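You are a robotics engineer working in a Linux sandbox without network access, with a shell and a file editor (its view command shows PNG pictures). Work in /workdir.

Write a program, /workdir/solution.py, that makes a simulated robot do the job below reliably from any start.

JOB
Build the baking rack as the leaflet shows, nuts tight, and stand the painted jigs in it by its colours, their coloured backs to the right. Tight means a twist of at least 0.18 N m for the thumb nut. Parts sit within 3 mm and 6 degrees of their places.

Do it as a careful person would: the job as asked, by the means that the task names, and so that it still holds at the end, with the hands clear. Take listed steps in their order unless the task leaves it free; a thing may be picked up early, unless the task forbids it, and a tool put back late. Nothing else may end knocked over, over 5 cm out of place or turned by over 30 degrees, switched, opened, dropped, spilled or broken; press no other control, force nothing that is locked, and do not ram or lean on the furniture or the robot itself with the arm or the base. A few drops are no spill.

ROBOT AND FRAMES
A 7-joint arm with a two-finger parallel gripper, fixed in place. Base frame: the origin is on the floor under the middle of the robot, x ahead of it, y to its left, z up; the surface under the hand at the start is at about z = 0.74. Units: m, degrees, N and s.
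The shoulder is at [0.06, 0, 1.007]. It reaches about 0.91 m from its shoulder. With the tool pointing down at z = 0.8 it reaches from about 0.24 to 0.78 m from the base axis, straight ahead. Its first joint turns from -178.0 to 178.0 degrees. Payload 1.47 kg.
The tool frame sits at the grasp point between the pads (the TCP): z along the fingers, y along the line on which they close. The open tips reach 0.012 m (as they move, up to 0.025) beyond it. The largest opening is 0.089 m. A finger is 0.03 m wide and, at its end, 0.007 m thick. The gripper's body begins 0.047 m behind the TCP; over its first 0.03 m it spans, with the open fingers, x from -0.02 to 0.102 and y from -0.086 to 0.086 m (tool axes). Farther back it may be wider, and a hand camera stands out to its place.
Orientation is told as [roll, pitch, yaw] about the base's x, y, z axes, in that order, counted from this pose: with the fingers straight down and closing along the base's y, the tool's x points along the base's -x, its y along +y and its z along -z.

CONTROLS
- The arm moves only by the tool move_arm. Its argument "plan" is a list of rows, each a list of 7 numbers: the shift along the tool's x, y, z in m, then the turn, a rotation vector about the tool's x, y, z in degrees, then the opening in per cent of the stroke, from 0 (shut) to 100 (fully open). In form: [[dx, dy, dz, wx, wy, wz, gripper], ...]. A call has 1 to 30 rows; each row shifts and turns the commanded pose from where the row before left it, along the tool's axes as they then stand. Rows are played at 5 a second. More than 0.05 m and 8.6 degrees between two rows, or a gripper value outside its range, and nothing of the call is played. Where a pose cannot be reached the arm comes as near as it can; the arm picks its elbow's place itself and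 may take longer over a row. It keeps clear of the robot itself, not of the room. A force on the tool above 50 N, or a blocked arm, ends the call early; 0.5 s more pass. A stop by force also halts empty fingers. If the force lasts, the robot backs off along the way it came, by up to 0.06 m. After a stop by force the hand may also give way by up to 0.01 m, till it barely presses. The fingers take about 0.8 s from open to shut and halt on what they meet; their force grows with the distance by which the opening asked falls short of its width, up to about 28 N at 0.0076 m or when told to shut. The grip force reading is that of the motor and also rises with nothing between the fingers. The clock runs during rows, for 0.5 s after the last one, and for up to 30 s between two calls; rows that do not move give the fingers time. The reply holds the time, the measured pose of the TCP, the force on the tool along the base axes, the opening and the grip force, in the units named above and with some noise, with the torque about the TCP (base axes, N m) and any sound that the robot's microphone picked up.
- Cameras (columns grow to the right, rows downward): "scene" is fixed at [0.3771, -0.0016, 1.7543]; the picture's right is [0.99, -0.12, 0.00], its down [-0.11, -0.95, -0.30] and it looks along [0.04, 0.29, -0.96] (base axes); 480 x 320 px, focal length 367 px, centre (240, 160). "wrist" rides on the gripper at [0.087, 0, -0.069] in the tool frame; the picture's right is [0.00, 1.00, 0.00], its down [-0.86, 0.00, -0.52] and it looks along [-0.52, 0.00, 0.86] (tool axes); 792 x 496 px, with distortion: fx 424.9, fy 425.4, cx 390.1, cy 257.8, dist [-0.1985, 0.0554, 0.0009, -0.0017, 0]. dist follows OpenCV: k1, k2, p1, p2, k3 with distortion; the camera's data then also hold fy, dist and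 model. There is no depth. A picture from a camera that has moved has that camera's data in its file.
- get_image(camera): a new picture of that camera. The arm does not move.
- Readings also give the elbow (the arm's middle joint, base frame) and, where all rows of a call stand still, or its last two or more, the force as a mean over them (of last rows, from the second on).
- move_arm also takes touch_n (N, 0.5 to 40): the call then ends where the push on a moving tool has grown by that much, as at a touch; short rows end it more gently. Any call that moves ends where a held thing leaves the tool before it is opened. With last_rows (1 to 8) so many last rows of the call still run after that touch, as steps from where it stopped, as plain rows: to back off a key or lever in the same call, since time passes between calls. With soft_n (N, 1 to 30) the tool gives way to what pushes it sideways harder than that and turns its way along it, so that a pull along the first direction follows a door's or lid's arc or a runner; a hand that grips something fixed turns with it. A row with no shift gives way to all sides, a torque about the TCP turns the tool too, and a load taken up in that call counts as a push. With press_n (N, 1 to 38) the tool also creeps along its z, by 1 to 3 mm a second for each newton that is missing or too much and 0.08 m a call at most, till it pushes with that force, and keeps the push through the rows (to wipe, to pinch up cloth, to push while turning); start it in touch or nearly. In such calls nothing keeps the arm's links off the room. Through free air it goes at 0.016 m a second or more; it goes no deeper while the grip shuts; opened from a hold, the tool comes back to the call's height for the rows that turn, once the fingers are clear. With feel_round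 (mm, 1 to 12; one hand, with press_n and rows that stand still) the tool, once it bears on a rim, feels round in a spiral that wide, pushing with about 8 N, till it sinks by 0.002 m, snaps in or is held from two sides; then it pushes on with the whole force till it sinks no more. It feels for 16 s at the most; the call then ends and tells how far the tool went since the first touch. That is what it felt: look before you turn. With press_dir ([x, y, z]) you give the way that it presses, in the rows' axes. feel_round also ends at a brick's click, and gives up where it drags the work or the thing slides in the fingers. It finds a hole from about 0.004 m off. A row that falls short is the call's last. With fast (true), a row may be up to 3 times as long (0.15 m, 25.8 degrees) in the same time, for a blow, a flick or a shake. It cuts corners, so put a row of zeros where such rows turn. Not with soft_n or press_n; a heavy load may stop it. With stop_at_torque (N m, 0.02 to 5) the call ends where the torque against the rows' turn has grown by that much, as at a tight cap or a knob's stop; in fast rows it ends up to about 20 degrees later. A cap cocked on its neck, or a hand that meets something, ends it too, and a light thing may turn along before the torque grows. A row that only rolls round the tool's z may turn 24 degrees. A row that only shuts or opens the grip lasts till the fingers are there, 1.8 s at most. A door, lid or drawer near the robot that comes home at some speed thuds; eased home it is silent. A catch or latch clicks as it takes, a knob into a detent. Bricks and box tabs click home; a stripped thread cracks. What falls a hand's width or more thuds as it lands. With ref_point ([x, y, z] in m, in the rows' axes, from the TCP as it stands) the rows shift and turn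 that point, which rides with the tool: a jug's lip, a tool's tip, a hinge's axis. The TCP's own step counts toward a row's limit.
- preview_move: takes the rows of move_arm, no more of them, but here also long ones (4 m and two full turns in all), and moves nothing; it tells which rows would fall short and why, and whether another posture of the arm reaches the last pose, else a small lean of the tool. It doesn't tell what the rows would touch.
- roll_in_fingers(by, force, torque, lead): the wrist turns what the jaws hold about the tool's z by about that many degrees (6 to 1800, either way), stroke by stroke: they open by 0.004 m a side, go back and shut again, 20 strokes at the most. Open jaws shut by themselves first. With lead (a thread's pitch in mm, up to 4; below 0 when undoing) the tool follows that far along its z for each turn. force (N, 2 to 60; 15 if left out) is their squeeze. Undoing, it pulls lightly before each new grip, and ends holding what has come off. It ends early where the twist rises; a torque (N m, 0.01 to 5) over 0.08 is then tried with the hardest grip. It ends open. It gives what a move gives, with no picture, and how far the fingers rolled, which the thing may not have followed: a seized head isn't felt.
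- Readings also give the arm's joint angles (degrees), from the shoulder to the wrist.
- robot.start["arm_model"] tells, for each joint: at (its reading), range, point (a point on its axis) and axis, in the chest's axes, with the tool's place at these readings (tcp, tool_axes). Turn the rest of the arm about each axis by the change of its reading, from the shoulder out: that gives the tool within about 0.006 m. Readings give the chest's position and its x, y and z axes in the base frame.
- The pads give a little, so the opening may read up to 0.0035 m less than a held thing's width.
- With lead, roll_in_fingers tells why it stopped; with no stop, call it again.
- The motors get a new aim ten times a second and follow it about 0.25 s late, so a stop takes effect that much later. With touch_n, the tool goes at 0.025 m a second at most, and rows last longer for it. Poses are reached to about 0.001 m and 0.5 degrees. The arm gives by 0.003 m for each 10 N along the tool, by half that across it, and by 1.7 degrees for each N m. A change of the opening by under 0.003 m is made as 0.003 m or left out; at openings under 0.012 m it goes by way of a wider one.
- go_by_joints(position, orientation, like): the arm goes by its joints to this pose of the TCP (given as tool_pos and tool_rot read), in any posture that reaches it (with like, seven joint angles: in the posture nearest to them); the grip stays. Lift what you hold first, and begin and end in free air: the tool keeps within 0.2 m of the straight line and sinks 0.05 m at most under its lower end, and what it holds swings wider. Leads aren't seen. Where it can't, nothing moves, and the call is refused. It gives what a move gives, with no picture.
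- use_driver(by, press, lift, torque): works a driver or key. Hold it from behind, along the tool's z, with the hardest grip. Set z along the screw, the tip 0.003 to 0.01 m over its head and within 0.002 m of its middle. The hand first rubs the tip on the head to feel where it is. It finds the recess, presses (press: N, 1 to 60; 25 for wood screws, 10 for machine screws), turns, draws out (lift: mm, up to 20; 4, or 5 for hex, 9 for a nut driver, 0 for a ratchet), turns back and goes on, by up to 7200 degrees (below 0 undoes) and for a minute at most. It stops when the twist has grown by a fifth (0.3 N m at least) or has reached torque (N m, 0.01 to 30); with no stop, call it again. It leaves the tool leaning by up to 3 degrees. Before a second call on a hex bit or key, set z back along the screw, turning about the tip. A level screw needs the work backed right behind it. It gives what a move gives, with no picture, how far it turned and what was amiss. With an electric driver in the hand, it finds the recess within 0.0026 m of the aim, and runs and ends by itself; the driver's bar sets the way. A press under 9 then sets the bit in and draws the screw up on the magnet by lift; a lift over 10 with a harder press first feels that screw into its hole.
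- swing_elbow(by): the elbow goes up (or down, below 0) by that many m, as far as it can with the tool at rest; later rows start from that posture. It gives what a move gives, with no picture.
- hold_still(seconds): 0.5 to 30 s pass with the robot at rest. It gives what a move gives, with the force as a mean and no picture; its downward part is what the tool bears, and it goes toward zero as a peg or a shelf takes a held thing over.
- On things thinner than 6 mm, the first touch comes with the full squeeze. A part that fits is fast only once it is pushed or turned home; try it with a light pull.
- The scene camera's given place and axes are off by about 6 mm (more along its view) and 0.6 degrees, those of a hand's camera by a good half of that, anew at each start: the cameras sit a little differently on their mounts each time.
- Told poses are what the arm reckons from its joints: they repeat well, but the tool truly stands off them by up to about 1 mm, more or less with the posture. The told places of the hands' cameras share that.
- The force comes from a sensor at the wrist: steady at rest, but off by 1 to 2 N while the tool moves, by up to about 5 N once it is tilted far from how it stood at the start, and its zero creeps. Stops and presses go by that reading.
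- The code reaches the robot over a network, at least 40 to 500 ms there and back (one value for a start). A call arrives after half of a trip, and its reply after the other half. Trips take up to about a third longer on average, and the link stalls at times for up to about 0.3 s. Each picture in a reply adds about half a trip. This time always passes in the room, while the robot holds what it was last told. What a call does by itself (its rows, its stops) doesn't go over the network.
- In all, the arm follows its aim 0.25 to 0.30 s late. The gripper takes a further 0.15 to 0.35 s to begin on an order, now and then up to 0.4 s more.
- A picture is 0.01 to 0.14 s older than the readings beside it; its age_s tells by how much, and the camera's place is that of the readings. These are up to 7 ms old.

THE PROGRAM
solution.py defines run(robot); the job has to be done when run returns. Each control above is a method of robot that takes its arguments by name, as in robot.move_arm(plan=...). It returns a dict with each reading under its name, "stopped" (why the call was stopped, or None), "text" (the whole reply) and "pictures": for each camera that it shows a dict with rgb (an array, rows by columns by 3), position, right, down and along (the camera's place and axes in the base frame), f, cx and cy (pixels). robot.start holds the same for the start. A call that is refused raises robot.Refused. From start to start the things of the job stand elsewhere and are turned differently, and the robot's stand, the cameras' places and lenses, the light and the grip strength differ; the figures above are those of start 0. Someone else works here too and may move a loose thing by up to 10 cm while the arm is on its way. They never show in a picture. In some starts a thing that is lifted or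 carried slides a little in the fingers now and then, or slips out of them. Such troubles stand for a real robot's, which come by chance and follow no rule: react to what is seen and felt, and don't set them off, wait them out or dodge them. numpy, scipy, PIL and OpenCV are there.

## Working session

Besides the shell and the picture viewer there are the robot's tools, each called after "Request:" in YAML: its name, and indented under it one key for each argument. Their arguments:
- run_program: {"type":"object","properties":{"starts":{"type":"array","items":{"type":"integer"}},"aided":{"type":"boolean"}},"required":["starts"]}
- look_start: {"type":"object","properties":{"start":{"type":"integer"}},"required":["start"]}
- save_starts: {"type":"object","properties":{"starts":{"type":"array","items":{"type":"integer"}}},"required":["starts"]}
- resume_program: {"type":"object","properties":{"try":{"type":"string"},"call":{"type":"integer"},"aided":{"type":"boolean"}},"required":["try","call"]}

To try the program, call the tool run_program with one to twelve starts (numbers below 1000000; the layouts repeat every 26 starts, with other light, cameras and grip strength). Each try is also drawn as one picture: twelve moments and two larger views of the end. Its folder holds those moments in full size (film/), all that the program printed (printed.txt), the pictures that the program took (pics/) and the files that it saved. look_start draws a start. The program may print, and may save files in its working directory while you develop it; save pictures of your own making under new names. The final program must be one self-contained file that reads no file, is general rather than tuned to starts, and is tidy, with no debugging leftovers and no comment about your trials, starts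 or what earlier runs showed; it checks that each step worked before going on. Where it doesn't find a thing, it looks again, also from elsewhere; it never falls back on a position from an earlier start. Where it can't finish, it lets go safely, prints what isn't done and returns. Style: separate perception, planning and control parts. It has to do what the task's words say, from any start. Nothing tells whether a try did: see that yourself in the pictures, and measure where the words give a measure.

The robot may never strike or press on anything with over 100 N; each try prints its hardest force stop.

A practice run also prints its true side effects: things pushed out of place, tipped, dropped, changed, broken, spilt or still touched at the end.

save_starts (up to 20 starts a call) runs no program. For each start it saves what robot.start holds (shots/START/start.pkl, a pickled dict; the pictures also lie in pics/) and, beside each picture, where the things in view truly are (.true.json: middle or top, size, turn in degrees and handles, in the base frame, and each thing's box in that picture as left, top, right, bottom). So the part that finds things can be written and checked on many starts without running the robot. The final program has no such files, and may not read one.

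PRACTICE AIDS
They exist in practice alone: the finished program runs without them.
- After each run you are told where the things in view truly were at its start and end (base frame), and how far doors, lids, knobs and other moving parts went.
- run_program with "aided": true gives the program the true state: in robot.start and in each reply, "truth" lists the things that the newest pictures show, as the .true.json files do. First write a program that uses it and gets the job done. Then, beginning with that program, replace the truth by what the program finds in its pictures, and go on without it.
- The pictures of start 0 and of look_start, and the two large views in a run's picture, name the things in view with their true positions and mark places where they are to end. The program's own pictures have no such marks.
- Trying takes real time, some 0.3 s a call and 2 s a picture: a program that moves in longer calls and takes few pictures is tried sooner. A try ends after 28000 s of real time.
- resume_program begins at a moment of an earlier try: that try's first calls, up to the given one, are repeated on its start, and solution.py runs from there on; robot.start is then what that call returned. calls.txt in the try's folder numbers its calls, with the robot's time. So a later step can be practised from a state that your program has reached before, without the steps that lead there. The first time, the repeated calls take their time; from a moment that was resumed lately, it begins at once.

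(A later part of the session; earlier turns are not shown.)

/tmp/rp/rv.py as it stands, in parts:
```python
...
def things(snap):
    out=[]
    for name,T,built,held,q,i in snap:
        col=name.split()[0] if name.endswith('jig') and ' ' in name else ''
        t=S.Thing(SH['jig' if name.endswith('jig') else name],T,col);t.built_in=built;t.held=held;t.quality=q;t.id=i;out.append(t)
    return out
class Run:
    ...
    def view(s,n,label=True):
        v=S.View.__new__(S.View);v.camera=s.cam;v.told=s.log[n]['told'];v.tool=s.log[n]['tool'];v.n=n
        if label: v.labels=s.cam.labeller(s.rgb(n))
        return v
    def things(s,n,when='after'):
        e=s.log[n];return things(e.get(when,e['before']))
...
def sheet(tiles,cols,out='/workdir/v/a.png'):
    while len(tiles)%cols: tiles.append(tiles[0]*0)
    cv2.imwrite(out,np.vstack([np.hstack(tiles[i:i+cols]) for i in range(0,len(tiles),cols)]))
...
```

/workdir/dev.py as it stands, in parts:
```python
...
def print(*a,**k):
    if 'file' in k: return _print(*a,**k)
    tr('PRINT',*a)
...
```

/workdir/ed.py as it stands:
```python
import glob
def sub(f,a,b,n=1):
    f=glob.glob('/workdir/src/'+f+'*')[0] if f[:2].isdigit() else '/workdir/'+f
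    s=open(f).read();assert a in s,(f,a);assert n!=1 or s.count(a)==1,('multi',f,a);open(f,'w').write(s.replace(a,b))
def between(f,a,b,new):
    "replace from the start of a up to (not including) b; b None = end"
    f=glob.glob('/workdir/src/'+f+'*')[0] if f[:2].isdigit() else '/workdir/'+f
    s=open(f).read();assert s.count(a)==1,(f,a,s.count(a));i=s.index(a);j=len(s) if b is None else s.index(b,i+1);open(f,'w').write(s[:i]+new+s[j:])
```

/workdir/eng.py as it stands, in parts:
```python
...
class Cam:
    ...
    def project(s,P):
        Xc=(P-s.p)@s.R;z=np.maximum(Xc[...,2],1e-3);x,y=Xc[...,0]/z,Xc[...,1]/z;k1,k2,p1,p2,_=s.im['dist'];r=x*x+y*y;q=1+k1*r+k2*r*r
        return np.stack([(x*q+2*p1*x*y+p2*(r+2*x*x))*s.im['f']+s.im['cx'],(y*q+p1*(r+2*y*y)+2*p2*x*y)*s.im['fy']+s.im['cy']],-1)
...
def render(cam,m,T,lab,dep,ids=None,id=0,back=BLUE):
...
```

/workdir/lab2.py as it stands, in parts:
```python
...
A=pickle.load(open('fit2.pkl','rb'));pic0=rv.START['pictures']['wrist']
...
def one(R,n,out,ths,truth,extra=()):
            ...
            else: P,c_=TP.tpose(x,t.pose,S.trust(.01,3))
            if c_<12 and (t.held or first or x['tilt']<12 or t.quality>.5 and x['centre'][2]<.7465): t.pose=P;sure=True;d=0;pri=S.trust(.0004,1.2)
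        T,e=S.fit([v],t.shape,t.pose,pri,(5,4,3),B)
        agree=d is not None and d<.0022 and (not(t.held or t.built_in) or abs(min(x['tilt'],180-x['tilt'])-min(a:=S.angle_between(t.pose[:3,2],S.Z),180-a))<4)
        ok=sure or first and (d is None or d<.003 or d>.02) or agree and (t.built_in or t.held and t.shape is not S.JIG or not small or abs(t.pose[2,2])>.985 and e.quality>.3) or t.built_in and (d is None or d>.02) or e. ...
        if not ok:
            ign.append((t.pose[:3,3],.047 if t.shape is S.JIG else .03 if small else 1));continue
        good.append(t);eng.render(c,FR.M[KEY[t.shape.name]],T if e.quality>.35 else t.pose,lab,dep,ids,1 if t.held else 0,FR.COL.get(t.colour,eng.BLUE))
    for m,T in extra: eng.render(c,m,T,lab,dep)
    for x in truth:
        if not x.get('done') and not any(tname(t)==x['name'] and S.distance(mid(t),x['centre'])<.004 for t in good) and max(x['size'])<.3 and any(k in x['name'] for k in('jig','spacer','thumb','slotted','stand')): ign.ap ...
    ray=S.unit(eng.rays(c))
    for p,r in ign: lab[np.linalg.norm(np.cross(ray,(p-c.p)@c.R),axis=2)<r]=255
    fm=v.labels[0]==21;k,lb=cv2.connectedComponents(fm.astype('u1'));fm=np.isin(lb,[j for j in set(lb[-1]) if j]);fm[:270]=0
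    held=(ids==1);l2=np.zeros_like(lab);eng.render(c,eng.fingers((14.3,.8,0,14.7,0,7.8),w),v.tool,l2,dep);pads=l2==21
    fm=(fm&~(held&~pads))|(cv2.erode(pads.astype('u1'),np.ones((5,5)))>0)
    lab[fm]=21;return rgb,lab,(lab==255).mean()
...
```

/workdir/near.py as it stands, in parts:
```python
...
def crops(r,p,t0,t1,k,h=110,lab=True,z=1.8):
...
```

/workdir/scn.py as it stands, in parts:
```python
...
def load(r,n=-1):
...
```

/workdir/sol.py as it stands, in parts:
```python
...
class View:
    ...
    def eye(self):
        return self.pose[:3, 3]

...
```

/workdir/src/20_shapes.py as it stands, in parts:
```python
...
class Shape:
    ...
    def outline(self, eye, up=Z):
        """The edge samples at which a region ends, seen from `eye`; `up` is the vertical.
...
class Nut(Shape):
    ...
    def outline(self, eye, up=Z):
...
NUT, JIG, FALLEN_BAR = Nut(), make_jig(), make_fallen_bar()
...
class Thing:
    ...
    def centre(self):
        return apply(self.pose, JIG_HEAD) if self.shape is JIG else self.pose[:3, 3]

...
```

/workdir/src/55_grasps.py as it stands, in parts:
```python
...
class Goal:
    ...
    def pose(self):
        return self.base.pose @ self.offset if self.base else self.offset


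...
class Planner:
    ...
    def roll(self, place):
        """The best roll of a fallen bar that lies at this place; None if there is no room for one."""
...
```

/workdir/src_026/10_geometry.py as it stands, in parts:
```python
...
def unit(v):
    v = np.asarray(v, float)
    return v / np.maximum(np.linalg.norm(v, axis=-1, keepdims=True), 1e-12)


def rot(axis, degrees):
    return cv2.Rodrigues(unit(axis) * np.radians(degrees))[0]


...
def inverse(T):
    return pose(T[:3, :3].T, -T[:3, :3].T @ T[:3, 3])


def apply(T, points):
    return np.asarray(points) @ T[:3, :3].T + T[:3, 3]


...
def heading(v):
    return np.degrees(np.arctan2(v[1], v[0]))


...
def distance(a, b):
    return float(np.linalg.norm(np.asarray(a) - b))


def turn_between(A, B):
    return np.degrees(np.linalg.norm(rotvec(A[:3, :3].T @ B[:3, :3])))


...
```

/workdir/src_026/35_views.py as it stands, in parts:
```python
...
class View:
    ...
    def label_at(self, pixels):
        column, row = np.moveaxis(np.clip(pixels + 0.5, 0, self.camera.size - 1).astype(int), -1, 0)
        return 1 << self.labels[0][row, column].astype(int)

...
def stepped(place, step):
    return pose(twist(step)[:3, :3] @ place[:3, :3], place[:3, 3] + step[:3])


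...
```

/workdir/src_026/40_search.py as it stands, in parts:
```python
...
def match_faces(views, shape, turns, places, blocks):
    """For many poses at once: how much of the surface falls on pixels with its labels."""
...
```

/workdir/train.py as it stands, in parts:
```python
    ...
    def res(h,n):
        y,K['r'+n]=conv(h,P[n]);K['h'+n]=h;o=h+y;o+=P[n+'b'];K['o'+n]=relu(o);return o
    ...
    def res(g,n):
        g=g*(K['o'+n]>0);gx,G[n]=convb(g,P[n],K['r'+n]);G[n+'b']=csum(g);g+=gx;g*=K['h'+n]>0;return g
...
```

```bash
cd /workdir && cat near.py train.py; cat > bu.py <<'EOF'
from replay import *
for r in('26_217','26_224'):
    R=Run(r);seen={}
    for n,e in enumerate(R.log):
        for u in e['truth'] or []:
            if 'jig' in u['name'] and u['centre'][2]>.76 and 60<u['tilt']<120 and e['hold'] is None: seen.setdefault((u['name'],tuple(u['centre']),u['yaw'],u['tilt'],tuple(u['foot_top_z'])),[]).append(n)
    for k,v in seen.items(): print(r,k,len(v),v[0],v[-1])
EOF
python bu.py; tail -2 train5.log
```

```text
"""near.py RUN x,y,z [t0 t1] [k] : crops of the k closest pictures of a point (base frame), with labels"""
import sys,rv,numpy as np,cv2,sol as S,vis
def crops(r,p,t0,t1,k,h=110,lab=True,z=1.8):
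    R=rv.Run(r);C=[];T=[]
    for n,e in enumerate(R.log[:len(R.files)]):
        v=R.view(n,False);px,ok=v.project(p[None])
        if ok[0] and t0<=e['t']<=t1 and 50<px[0,0]<740 and 40<px[0,1]<400: C.append((S.distance(v.eye,p),n,px[0],v.eye))
    ch=[]
    for c in sorted(C,key=lambda c:c[0]):
        if all(S.distance(c[3],o[3])>.04 for o in ch) and len(ch)<k: ch.append(c)
    for d,n,px,_ in ch:
        v=R.view(n,lab);im=R.rgb(n)[...,::-1].copy();ims=[im]
        if lab: l=np.array(vis.PAL,np.uint8)[v.labels[0]][...,::-1].copy();rv.draw(l,v,R.things(n));ims.append(l)
        for im in ims:
            c=cv2.resize(cv2.getRectSubPix(im,(2*h,2*h),tuple(map(float,px))),None,fx=z,fy=z);cv2.putText(c,f'{r} {n} t{R.log[n]["t"]:.0f}',(3,16),0,.5,(255,255,255),2);T.append(c)
    return T
if __name__=='__main__':
    a=sys.argv;rv.sheet(crops(a[1],np.array(eval(a[2])),float(a[3]),float(a[4]),int(a[5])),4)
import os,sys
os.environ['OPENBLAS_NUM_THREADS']='1';os.environ['OMP_NUM_THREADS']='1'
import numpy as np,cv2,glob,pickle,time
cv2.setNumThreads(1)
from scipy.linalg.blas import sgemm
W_=(8,16,32,48,64);NC=22;HEAD=16;f4=np.float32
def prep(rgb):
    a=np.log(rgb.astype(f4)+16);l=a.mean(-1);return np.stack([(l-4.6)*1.5,(a[...,0]-a[...,2])*2-.5,(2*a[...,1]-a[...,0]-a[...,2])*3],-1)
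def shapes():
    S={'c0':(27,W_[0])}
    for k in range(1,5): S[f'd{k}']=(4*W_[k-1],W_[k]);S[f'c{k}']=(9*W_[k],W_[k])
    for k in(3,2,1): S[f'u{k}']=(W_[k+1],W_[k]);S[f'e{k}']=(9*W_[k],W_[k])
    S['u0']=(W_[1],4*HEAD);S['s0']=(W_[0],HEAD);S['o']=(HEAD,NC);return S
def init():
    r=np.random.default_rng(0);P={}
    for k,(a,b) in shapes().items(): P[k]=(r.normal(size=(a,b))*np.sqrt((.4 if k[0] in'ce' and k!='c0' else 1.2)/a)).astype(f4);P[k+'b']=np.zeros(b,f4)
    return P
def rows3(x):
    B,H,W,C=x.shape;p=np.zeros((H+2,B,W+2,C),f4);p[1:-1,:,1:-1]=x.transpose(1,0,2,3)
    return np.ascontiguousarray(np.lib.stride_tricks.as_strided(p,(H+2,B,W,3*C),p.strides)).reshape(-1,3*C)
def conv(x,w):
    B,H,W,C=x.shape;r=rows3(x);n=B*H*W;s=B*W;w=w.reshape(3,3*C,-1);o=r[:n]@w[0]
    for k in(1,2): sgemm(1.,w[k].T,r[k*s:k*s+n].T,1.,o.T,overwrite_c=1)
    return o.reshape(H,B,W,-1).transpose(1,0,2,3),r
def convb(g,w,r,need=True):
    B,H,W,D=g.shape;n=B*H*W;s=B*W;gt=np.ascontiguousarray(g.transpose(1,0,2,3)).reshape(n,D);gw=np.vstack([r[k*s:k*s+n].T@gt for k in range(3)])
    if not need: return None,gw
    return conv(g,np.ascontiguousarray(w.reshape(3,3,-1,D)[::-1,::-1].transpose(0,1,3,2)).reshape(9*D,-1))[0],gw
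def s2d(x): B,H,W,C=x.shape;return x.reshape(B,H//2,2,W//2,2*C).transpose(0,1,3,2,4).reshape(B,H//2,W//2,4*C)
def d2s(x): B,H,W,C=x.shape;return x.reshape(B,H,W,2,C//2).transpose(0,1,3,2,4).reshape(B,2*H,2*W,C//4)
def mm(x,w): return (x.reshape(-1,x.shape[-1])@w).reshape(*x.shape[:-1],-1)
def up(x): return x.repeat(2,1).repeat(2,2)
def down(g): g=g[:,::2]+g[:,1::2];return g[:,:,::2]+g[:,:,1::2]
def relu(x): return np.maximum(x,0,out=x)
def fl(x): return x.reshape(-1,x.shape[-1])
def csum(g): g=fl(g);return np.ones(len(g),f4)@g
def forward(P,x,sel=None):
    K={};y,K['rc0']=conv(x,P['c0']);a=[relu(np.ascontiguousarray(y)+P['c0b'])]
    def res(h,n):
        y,K['r'+n]=conv(h,P[n]);K['h'+n]=h;o=h+y;o+=P[n+'b'];K['o'+n]=relu(o);return o
    for k in range(1,5):
        K[f's{k}']=s2d(a[-1]);a.append(res(relu(mm(K[f's{k}'],P[f'd{k}'])+P[f'd{k}b']),f'c{k}'))
    b=a[4]
    for k in(3,2,1):
        K[f'b{k}']=b;b=res(relu(up(mm(b,P[f'u{k}'])+P[f'u{k}b'])+a[k]),f'e{k}')
    K['b0']=b;h=fl(d2s(mm(b,P['u0'])+P['u0b']));a0=fl(a[0])
    if sel is not None: h=h[sel];a0=a0[sel]
    h=relu(h+a0@P['s0']);K.update(a=a,h=h,a0=a0);return h@P['o']+P['ob'],K
def backward(P,K,g,sel):
    G={};a=K['a'];G['o']=K['h'].T@g;G['ob']=csum(g);g=(g@P['o'].T)*(K['h']>0);G['s0']=K['a0'].T@g;G['s0b']=0*P['s0b']
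    full=np.zeros((a[0].size//W_[0],HEAD),f4);full[sel]=g;g0=g@P['s0'].T;g=s2d(full.reshape(*a[0].shape[:3],HEAD))
    G['u0']=fl(K['b0']).T@fl(g);G['u0b']=csum(g);g=mm(g,P['u0'].T);skip={}
    def res(g,n):
        g=g*(K['o'+n]>0);gx,G[n]=convb(g,P[n],K['r'+n]);G[n+'b']=csum(g);g+=gx;g*=K['h'+n]>0;return g
    for k in(1,2,3):
        skip[k]=g=res(g,f'e{k}');g=down(g);G[f'u{k}']=fl(K[f'b{k}']).T@fl(g);G[f'u{k}b']=csum(g);g=mm(g,P[f'u{k}'].T)
    for k in(4,3,2,1):
        g=res(g+skip[k] if k<4 else g,f'c{k}');G[f'd{k}']=fl(K[f's{k}']).T@fl(g);G[f'd{k}b']=csum(g);g=np.ascontiguousarray(d2s(mm(g,P[f'd{k}'].T)))
    fl(g)[sel]+=g0;g*=a[0]>0;G['c0']=convb(g,P['c0'],K['rc0'],False)[1];G['c0b']=csum(g);return G
def predict(P,rgb):
    x=prep(np.pad(rgb,((0,0),(4,4),(0,0)),'edge'))[None];z=forward(P,x)[0].reshape(496,800,NC)[:,4:-4];z=np.exp(z-z.max(2,keepdims=True));return z/z.sum(2,keepdims=True)
SETS=np.zeros((256,NC),f4);SETS[np.arange(NC),np.arange(NC)]=1;SETS[22,:4]=1
CW=np.ones(256,f4);CW[[8,9,10,11,12,13,14,15,17,18,19,20]]=3;CW[16]=5;CW[255]=0
FOCUS={0:.3,1:.5,2:.5,3:.5,4:1,5:.7,6:1.3,7:.3,8:1,9:1.3,10:1.5,11:.5,12:1.5,13:.6,14:1.5,16:1,17:.5,18:1,19:.4,20:.4,21:.7,22:.9}
class Data:
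    def __init__(s,files):
        s.f=files;s.r=np.random.default_rng();s.pool=[s.load() for _ in range(45)]
    def read(s):
        if s.r.random()<.003: s.f=glob.glob('data/*.npz')
        u=s.r.random();kind='j' if u<.53 else 'f' if u<.73 else '';fs=[f for f in s.f if (f[5] if f[5] in 'jf' else '')==kind];s.kind=kind
        try: d=np.load(fs[s.r.integers(len(fs))]);return d['rgb'],d['lab']
        except Exception: return s.read()
    def load(s):
        rgb,lab=s.read();sub=lab[::3,::3];n=np.bincount(sub.ravel(),minlength=256)
        w=np.zeros(256)
        for k,v in FOCUS.items(): w[k]=v/(n[k]+40)
        if s.kind=='f': w[6]*=7;w[4]*=2.5
        p=np.cumsum(w[sub].ravel());i=np.searchsorted(p,s.r.random(200)*p[-1]);return rgb,lab,np.c_[i%sub.shape[1],i//sub.shape[1]]*3
    def crop(s,S):
        r=s.r;rgb,lab,pts=s.pool[r.integers(len(s.pool))];c=pts[r.integers(200)]+r.uniform(-.35,.35,2)*S
        if r.random()<.3:
            A=np.diag([r.choice([-1,1]),1.]) if r.random()<.6 else np.array([[0,r.choice([-1,1])],[r.choice([-1,1]),0.]]);c=np.floor(c)+.5
        else:
            a=r.uniform(0,6.283);sc=np.exp(r.uniform(-.5,.45));A=sc*np.array([[np.cos(a),-np.sin(a)],[np.sin(a),np.cos(a)]])@np.diag([r.choice([-1,1])*np.exp(r.normal()*.06),1])
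        Mx=np.c_[A,c-A@[(S-1)/2,(S-1)/2]];x=cv2.warpAffine(rgb,Mx,(S,S),flags=cv2.INTER_CUBIC|16,borderMode=cv2.BORDER_REPLICATE).astype(f4);y=cv2.warpAffine(lab,Mx,(S,S),flags=cv2.INTER_NEAREST|16,borderValue=255)
        if r.random()<.35: x=cv2.GaussianBlur(x,(0,0),r.uniform(.4,1.2))
        m=x.mean(2,keepdims=True);x=np.maximum(m+(x-m)*f4(r.uniform(.87,1.15)),0)
        x=((x/128)**f4(np.exp(r.normal()*.09)))*(128*np.exp(r.normal()*.2+r.normal(size=3)*[.04,.02,.05])).astype(f4)
        if r.random()<.5: x+=r.standard_normal((S,S,3 if r.random()<.5 else 1),f4)*f4(r.uniform(0,4))
        edge=cv2.morphologyEx(y,cv2.MORPH_GRADIENT,np.ones((5,5)))>0
        return prep(x.clip(0,255)),y,CW[y]*np.where(edge,f4(3),f4(1))
    def batch(s,B,S):
        if s.r.random()<.25: s.pool[s.r.integers(len(s.pool))]=s.load()
        return [np.array(v) for v in zip(*[s.crop(S) for _ in range(B)])]
def widen(O):
    P=init();S=shapes();Wo=(8,O['d1'].shape[1],O['d2'].shape[1],O['d3'].shape[1],O['d4'].shape[1])
    if Wo==W_: return O
    for k,(a,b) in S.items():
        t=9 if k[0] in 'ce' and k!='c0' else 4 if k[0]=='d' else 1
        n=P[k].reshape(t,a//t,b);o=O[k].reshape(t,-1,O[k].shape[1]);n[:,:,:o.shape[2]]=0;n[:,:o.shape[1],:o.shape[2]]=o;n[:,:,o.shape[2]:]*=.6;P[k+'b'][:len(O[k+'b'])]=O[k+'b']
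    return P
if __name__=='__main__':
    import mmap
    out,steps,lr0=sys.argv[1],float(sys.argv[2]),float(sys.argv[3]);P=widen(pickle.load(open(sys.argv[4],'rb')))
    N=sum(v.size for v in P.values());print(N);buf=np.frombuffer(mmap.mmap(-1,4*N+4),f4);at=1
    for k in P: v=buf[at:at+P[k].size].reshape(P[k].shape);v[:]=P[k];P[k]=v;at+=v.size
    main=os.fork()>0
    D=Data(sorted(glob.glob('data/*.npz')));m={k:0*v for k,v in P.items()};v2={k:0*v for k,v in P.items()};it=0;acc=[];last=time.time();E={k:v.copy() for k,v in P.items()}
    T0=time.time()
    while (f:=(time.time()-T0)/60/steps)<1:
        x,y,w=D.batch(3,128);y=y.ravel();w=w.ravel();pr=np.minimum(1,w*.1);sel=np.where(D.r.random(len(w),f4)<pr)[0];ws=(w[sel]/pr[sel]);ws/=ws.sum()
        z,K=forward(P,x,sel);p=np.exp(z-z.max(1,keepdims=True));p/=p.sum(1,keepdims=True);q=p*SETS[y[sel]]+f4(1e-12)*SETS[y[sel]];sq=q.sum(1,keepdims=True)
        G=backward(P,K,(p-q/sq)*ws[:,None],sel);it+=1;buf[0]+=1;acc.append(-(np.log(sq[:,0])*ws).sum())
        gn=np.sqrt(sum((g*g).sum() for g in G.values()));cl=min(1,1.5/gn);lr=lr0*min(1,it/200)*(min(1,(1-f)/.6)*.99+.01)
        if not np.isfinite(gn): continue
        for k in P:
            g=G[k]*cl;m[k]+=.1*(g-m[k]);v2[k]+=.01*(g*g-v2[k]);P[k]-=(lr*(m[k]/(np.sqrt(v2[k]/(1-.99**it))+1e-7)+.02*P[k])).astype(f4)
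            if main and it%4==0: E[k]+=f4(.008)*(P[k]-E[k])
        if main and time.time()-last>300: last=time.time();print(int(buf[0]),round(float(f),2),np.mean(acc).round(4),round(float(gn),2),flush=True);acc=[];pickle.dump(E,open(out,'wb'));pickle.dump({k:v.copy() for k,v in P.items()},open('raw.pkl','wb'))
    if main: pickle.dump(E,open(out,'wb'));print('done',buf[0],np.mean(acc))
26_217 ('green bait fish jig', (0.524, 0.317, 0.771), -178.0, 80, (0.749, 0.794)) 118 0 157
26_217 ('green bait fish jig', (0.526, 0.321, 0.771), -177.0, 80, (0.749, 0.794)) 43 158 212
26_217 ('green bait fish jig', (0.53, 0.317, 0.771), -175.0, 80, (0.749, 0.794)) 161 215 381
26_224 ('blue bait fish jig', (0.464, 0.415, 0.775), -122.0, 90, (0.765, 0.785)) 20 0 19
26_224 ('blue bait fish jig', (0.465, 0.409, 0.771), -171.0, 80, (0.749, 0.794)) 475 22 542
84477 0.76 0.5441 3.0
91092 0.8 0.5399 1.64
```

```bash
cd /workdir && python - <<'EOF'
from near import *
rv.sheet(crops('26_217',np.array([.526,.32,.775]),0,9999,4,h=90,z=1.7)+crops('26_224',np.array([.465,.409,.775]),150,9999,4,h=90,z=1.7),4)
EOF
```

```text
(no output)
```

View /workdir/v/a.png

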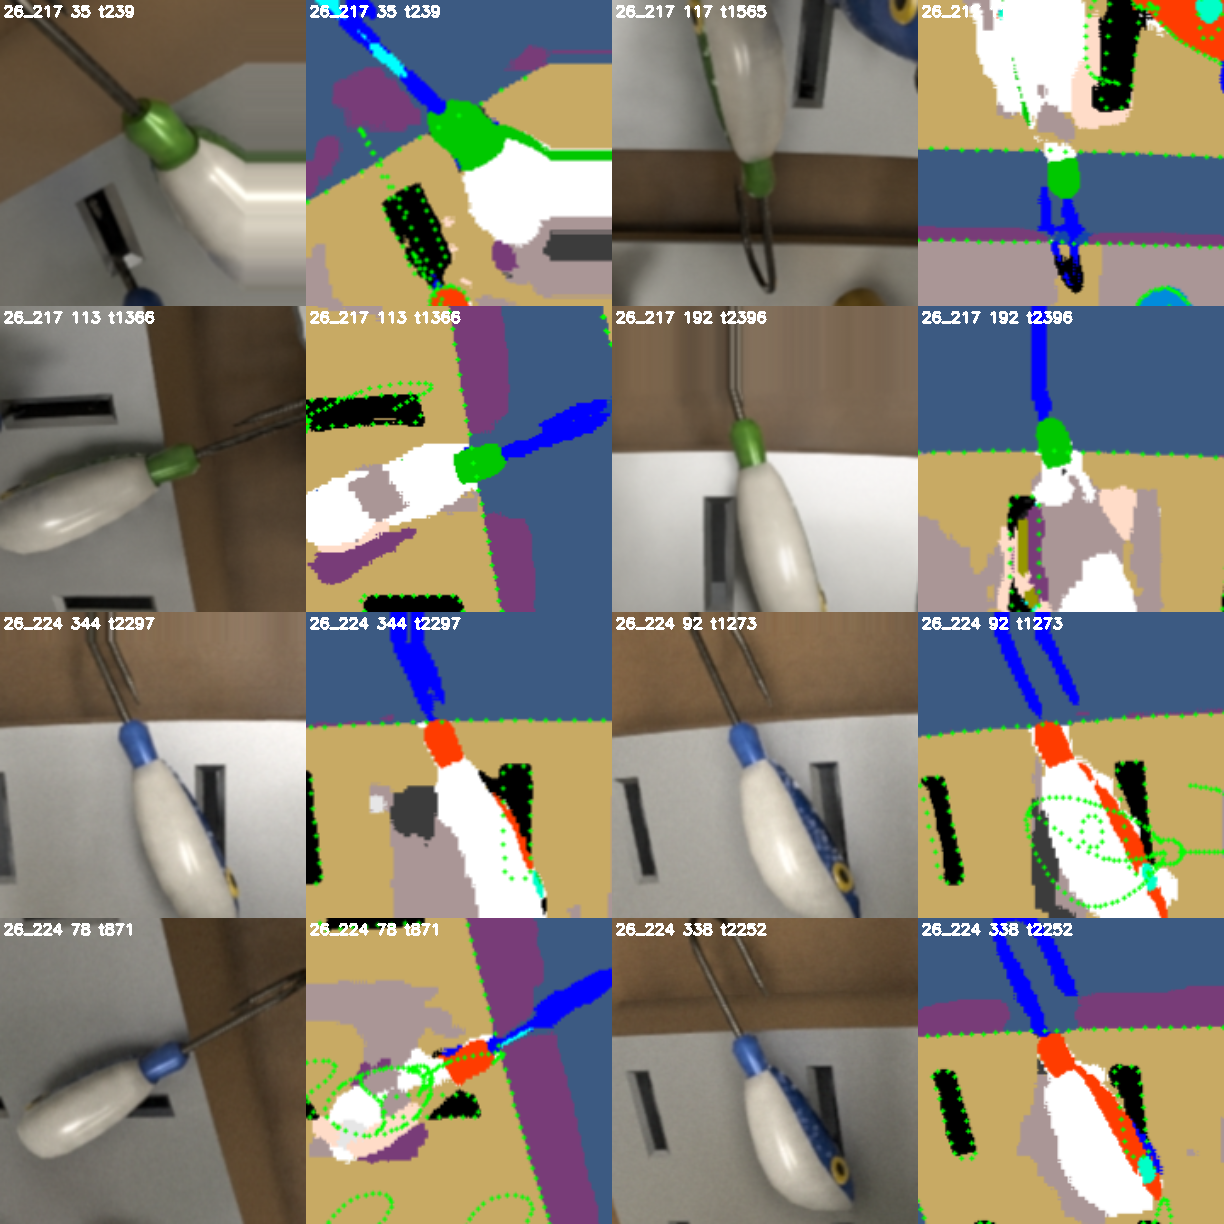

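```bash
cd /workdir && ps aux | grep train.py | head -2; cat > lab4.py <<'EOF'
"""lab4.py RUN... : labels for pictures with a jig on its back -> data/bRUN_n.npz"""
from lab2 import *
def jp(u,r):
    R=S.rot(S.Y,u['tilt'])@S.rot(S.Z,r);return S.pose(S.rot(S.Z,u['yaw']-S.heading(R[:,0]))@R,u['centre'])
def refine(R,u,ns):
    c=np.array(u['centre']);ok=[n for n in ns if R.view(n,False).project(c[None])[1][0]]
    ns=sorted(ok,key=lambda n:S.distance(R.view(n,False).eye,c))[:24:3];vs=[R.view(n) for n in ns];res=[]
    for r in np.arange(-30,31,2.):
        T=jp(u,r);w=S.apply(T,S.JIG.wire);s=0
        for v in vs:
            px,k=v.project(w);s+=((v.label_at(px)&S.WIRE!=0)*k).sum()
        res.append((s+S.match_faces(vs,S.JIG,T[None,:3,:3],T[None,:3,3],None)[0],r))
    s,r=max(res);T=jp(u,r);G=[]
    for n in ns:
        a=cv2.GaussianBlur(np.log(R.rgb(n).astype('f4')+16),(0,0),.9);G.append([np.dstack(np.gradient(a[...,k])[::-1]).astype('f4') for k in range(3)])
    def score(T):
        tot=n=0
        for v,g in zip(vs,G):
            P,Tn,_,L=S.JIG.outline(S.apply(S.inverse(T),v.eye));k=L!=S.WIRE;p=S.apply(T,P[k]);px,ok=v.project(p);t=S.unit(v.project(p+1e-4*Tn[k]@T[:3,:3].T)[0]-px)[ok];px=px[ok].astype('f4')
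            if len(px)<5: continue
            e=[cv2.remap(x,px[None,:,0],px[None,:,1],cv2.INTER_LINEAR)[0] for x in g];tot+=np.tanh(np.max([np.abs(x[:,0]*t[:,1]-x[:,1]*t[:,0]) for x in e],0)/.04).sum();n+=len(px)
            px,ok=v.project(S.apply(T,S.JIG.wire));tot+=.5*((v.label_at(px)&S.WIRE!=0)*ok).sum();n+=.5*ok.sum()
        return tot/(n+20)
    sc=np.r_[[.0006]*3,np.radians([1,1,1])];x=np.zeros(6);f=lambda x:score(S.stepped(T,x*sc))-.003*(x**2).sum();b=b0=f(x)
    for st in(1,1,.5,.5,.25):
        for k in range(6):
            for d in(1,-1):
                y=x+d*st*np.eye(6)[k]
                if (c:=f(y))>b: x,b=y,c
    print('  ',R.d[-12:],u['centre'],'roll',r,round(b0,2),round(b,2),x,flush=True);return S.stepped(T,x*sc)
def go(r):
    R=rv.Run(r);R.new=True;R.layout=int(R.d.split('start')[1])%26;out=A[R.layout or 100];N=min(len(R.log),len(R.files));c={}
    key=lambda u:(tuple(u['centre']),u['yaw'],u['tilt'])
    for n in range(N):
        for u in R.log[n]['truth'] or []:
            if 'jig' in u['name'] and .769<u['centre'][2]<.774 and 74<u['tilt']<85 and np.ptp(u['foot_top_z'])>.035: c.setdefault(key(u),(u,[]))[1].append(n)
    P={k:refine(R,u,ns) for k,(u,ns) in c.items() if len(ns)>2};keep=[];k=0
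    for n in range(N):
        e=R.log[n];tr=[dict(u) for u in e['truth'] or []];v=R.view(n,False);js=[]
        for u in tr:
            if 'jig' in u['name'] and key(u) in P: u['done']=1;js.append(S.Thing(S.JIG,P[key(u)],u['name'].split()[0]))
        if not any(v.project(S.apply(j.pose,S.JIG.marks))[1].mean()>.5 and S.distance(v.eye,j.centre)<.42 for j in js): continue
        if any(S.distance(e['tool'][:3,3],R.log[m]['tool'][:3,3])<.012 and S.turn_between(e['tool'],R.log[m]['tool'])<7 for m in keep): continue
        keep.append(n);ths=R.things(max(n,19));ths=[t for t in ths if not(t.shape is S.JIG and not t.held and t.quality<.5 and any(S.distance(t.centre,j.centre)<.03 for j in js))]
        rgb,lab,f=one(R,n,out,ths,tr,[(FR.M['jig'],j.pose,FR.COL[j.colour]) for j in js])
        px=v.project(js[0].centre[None])[0][0]
        if f<.7: np.savez_compressed(f'data/b{r}_{n}.npz',rgb=rgb,lab=lab,at=px);k+=1
    print(r,N,len(keep),k,flush=True)
if __name__=='__main__':
    import multiprocessing as mp;mp.Pool(2).map(go,sys.argv[1:],1)
EOF
python - <<'EOF'
from ed import *
sub('lab2.py',"    for m,T in extra: eng.render(c,m,T,lab,dep)","    for m,T,*col in extra: eng.render(c,m,T,lab,dep,ids,0,*col)")
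EOF
grep -n "def render" -A3 eng.py; time python lab4.py 26_217 26_224; cat dv.py
```

```text
agent    17588  0.0  0.0   5260  3132 ?        SN   04:25   0:00 sh -c python lab3.py 23_141 23_145 24_153 24_155 24_24 25_132 25_138 25_142 25_145 25_153 25_155 25_21 25_24 25_137 > lab3.log 2>&1; python train.py net5.pkl 125 7e-4 net4.pkl > train5.log 2>&1
192:def render(cam,m,T,lab,dep,ids=None,id=0,back=BLUE):
193-    ray=rays(cam);F=(apply(T,np.array(m.F))-cam.p)@cam.R;N=np.cross(F[:,2]-F[:,0],F[:,3]-F[:,1]);d=(N*F.mean(1)).sum(1)
194-    t=np.linspace(0,1,12)[:-1,None,None,None];E=(F*(1-t)+np.roll(F,-1,1)*t).transpose(1,0,2,3).reshape(len(F),-1,3)
195-    uv=cam.project(E@cam.R.T+cam.p);out=(E[...,2]<.01)|(np.linalg.norm(E[...,:2],axis=2)>1.6*E[...,2]);big=np.ptp(F,axis=1).max(1)>.1
   026_start217 [0.524, 0.317, 0.771] roll 6.0 0.77 0.81 [0.5  1.   1.5  0.25 0.5  1.  ]
   026_start224 [0.465, 0.409, 0.771] roll 6.0 0.88 0.9 [0.25 0.25 0.75 0.5  0.   0.  ]
   026_start217 [0.526, 0.321, 0.771] roll 6.0 0.8 0.85 [ 0.5   1.    1.5  -0.25  0.    0.5 ]
   026_start217 [0.53, 0.317, 0.771] roll 6.0 0.74 0.84 [0.5  2.   1.   0.5  0.   0.75]
26_224 543 136 136
26_217 382 165 146
import sys,glob,cv2,numpy as np,rv,vis
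fs=sorted(glob.glob(sys.argv[1]));fs=[fs[i] for i in np.random.default_rng(int(sys.argv[3]) if len(sys.argv)>3 else 0).choice(len(fs),int(sys.argv[2]),False)];T=[]
PAL=np.zeros((256,3),'u1');PAL[:len(vis.PAL)]=vis.PAL;PAL[255]=(255,0,255)
for f in fs:
    d=np.load(f);im=d['rgb'][...,::-1].copy();lab=d['lab'];e=(lab!=np.roll(lab,1,0))|(lab!=np.roll(lab,1,1));o=(im*.7+.3*PAL[lab][...,::-1]).astype('u1');o[e]=(0,255,0);cv2.putText(o,f[5:],(3,16),0,.6,(255,255,255),2);T.append(o)
rv.sheet(T,2)
real	4m16.262s
user	6m52.822s
sys	0m8.759s
```

```bash
cd /workdir && python - <<'EOF'
import glob,cv2,numpy as np,rv,vis
fs=sorted(glob.glob('data/b2*.npz'));fs=[fs[i] for i in np.random.default_rng(1).choice(len(fs),12,False)];T=[]
PAL=np.zeros((256,3),'u1');PAL[:len(vis.PAL)]=vis.PAL;PAL[255]=(255,0,255)
for f in fs:
    d=np.load(f);x,y=np.clip(d['at'],(75,75),(717,421)).astype(int);im=cv2.resize(d['rgb'][y-75:y+75,x-75:x+75,::-1],None,fx=2,fy=2);lab=cv2.resize(d['lab'][y-75:y+75,x-75:x+75],None,fx=2,fy=2,interpolation=0);e=(lab!=np.roll(lab,1,0))|(lab!=np.roll(lab,1,1));o=(im*.8+.2*PAL[lab][...,::-1]).astype('u1');o[e]=(0,255,0);cv2.putText(o,f[5:],(3,16),0,.5,(255,255,255),2);T.append(o)
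rv.sheet(T,4)
EOF
ls data | cut -c1 | sort | uniq -c; tail -2 train5.log
```

```text
    227 1
    129 2
     10 3
     20 4
     19 5
     19 6
     20 7
     19 8
     19 9
    282 b
    460 f
   3378 j
91092 0.8 0.5399 1.64
97071 0.84 0.503 11.89
```

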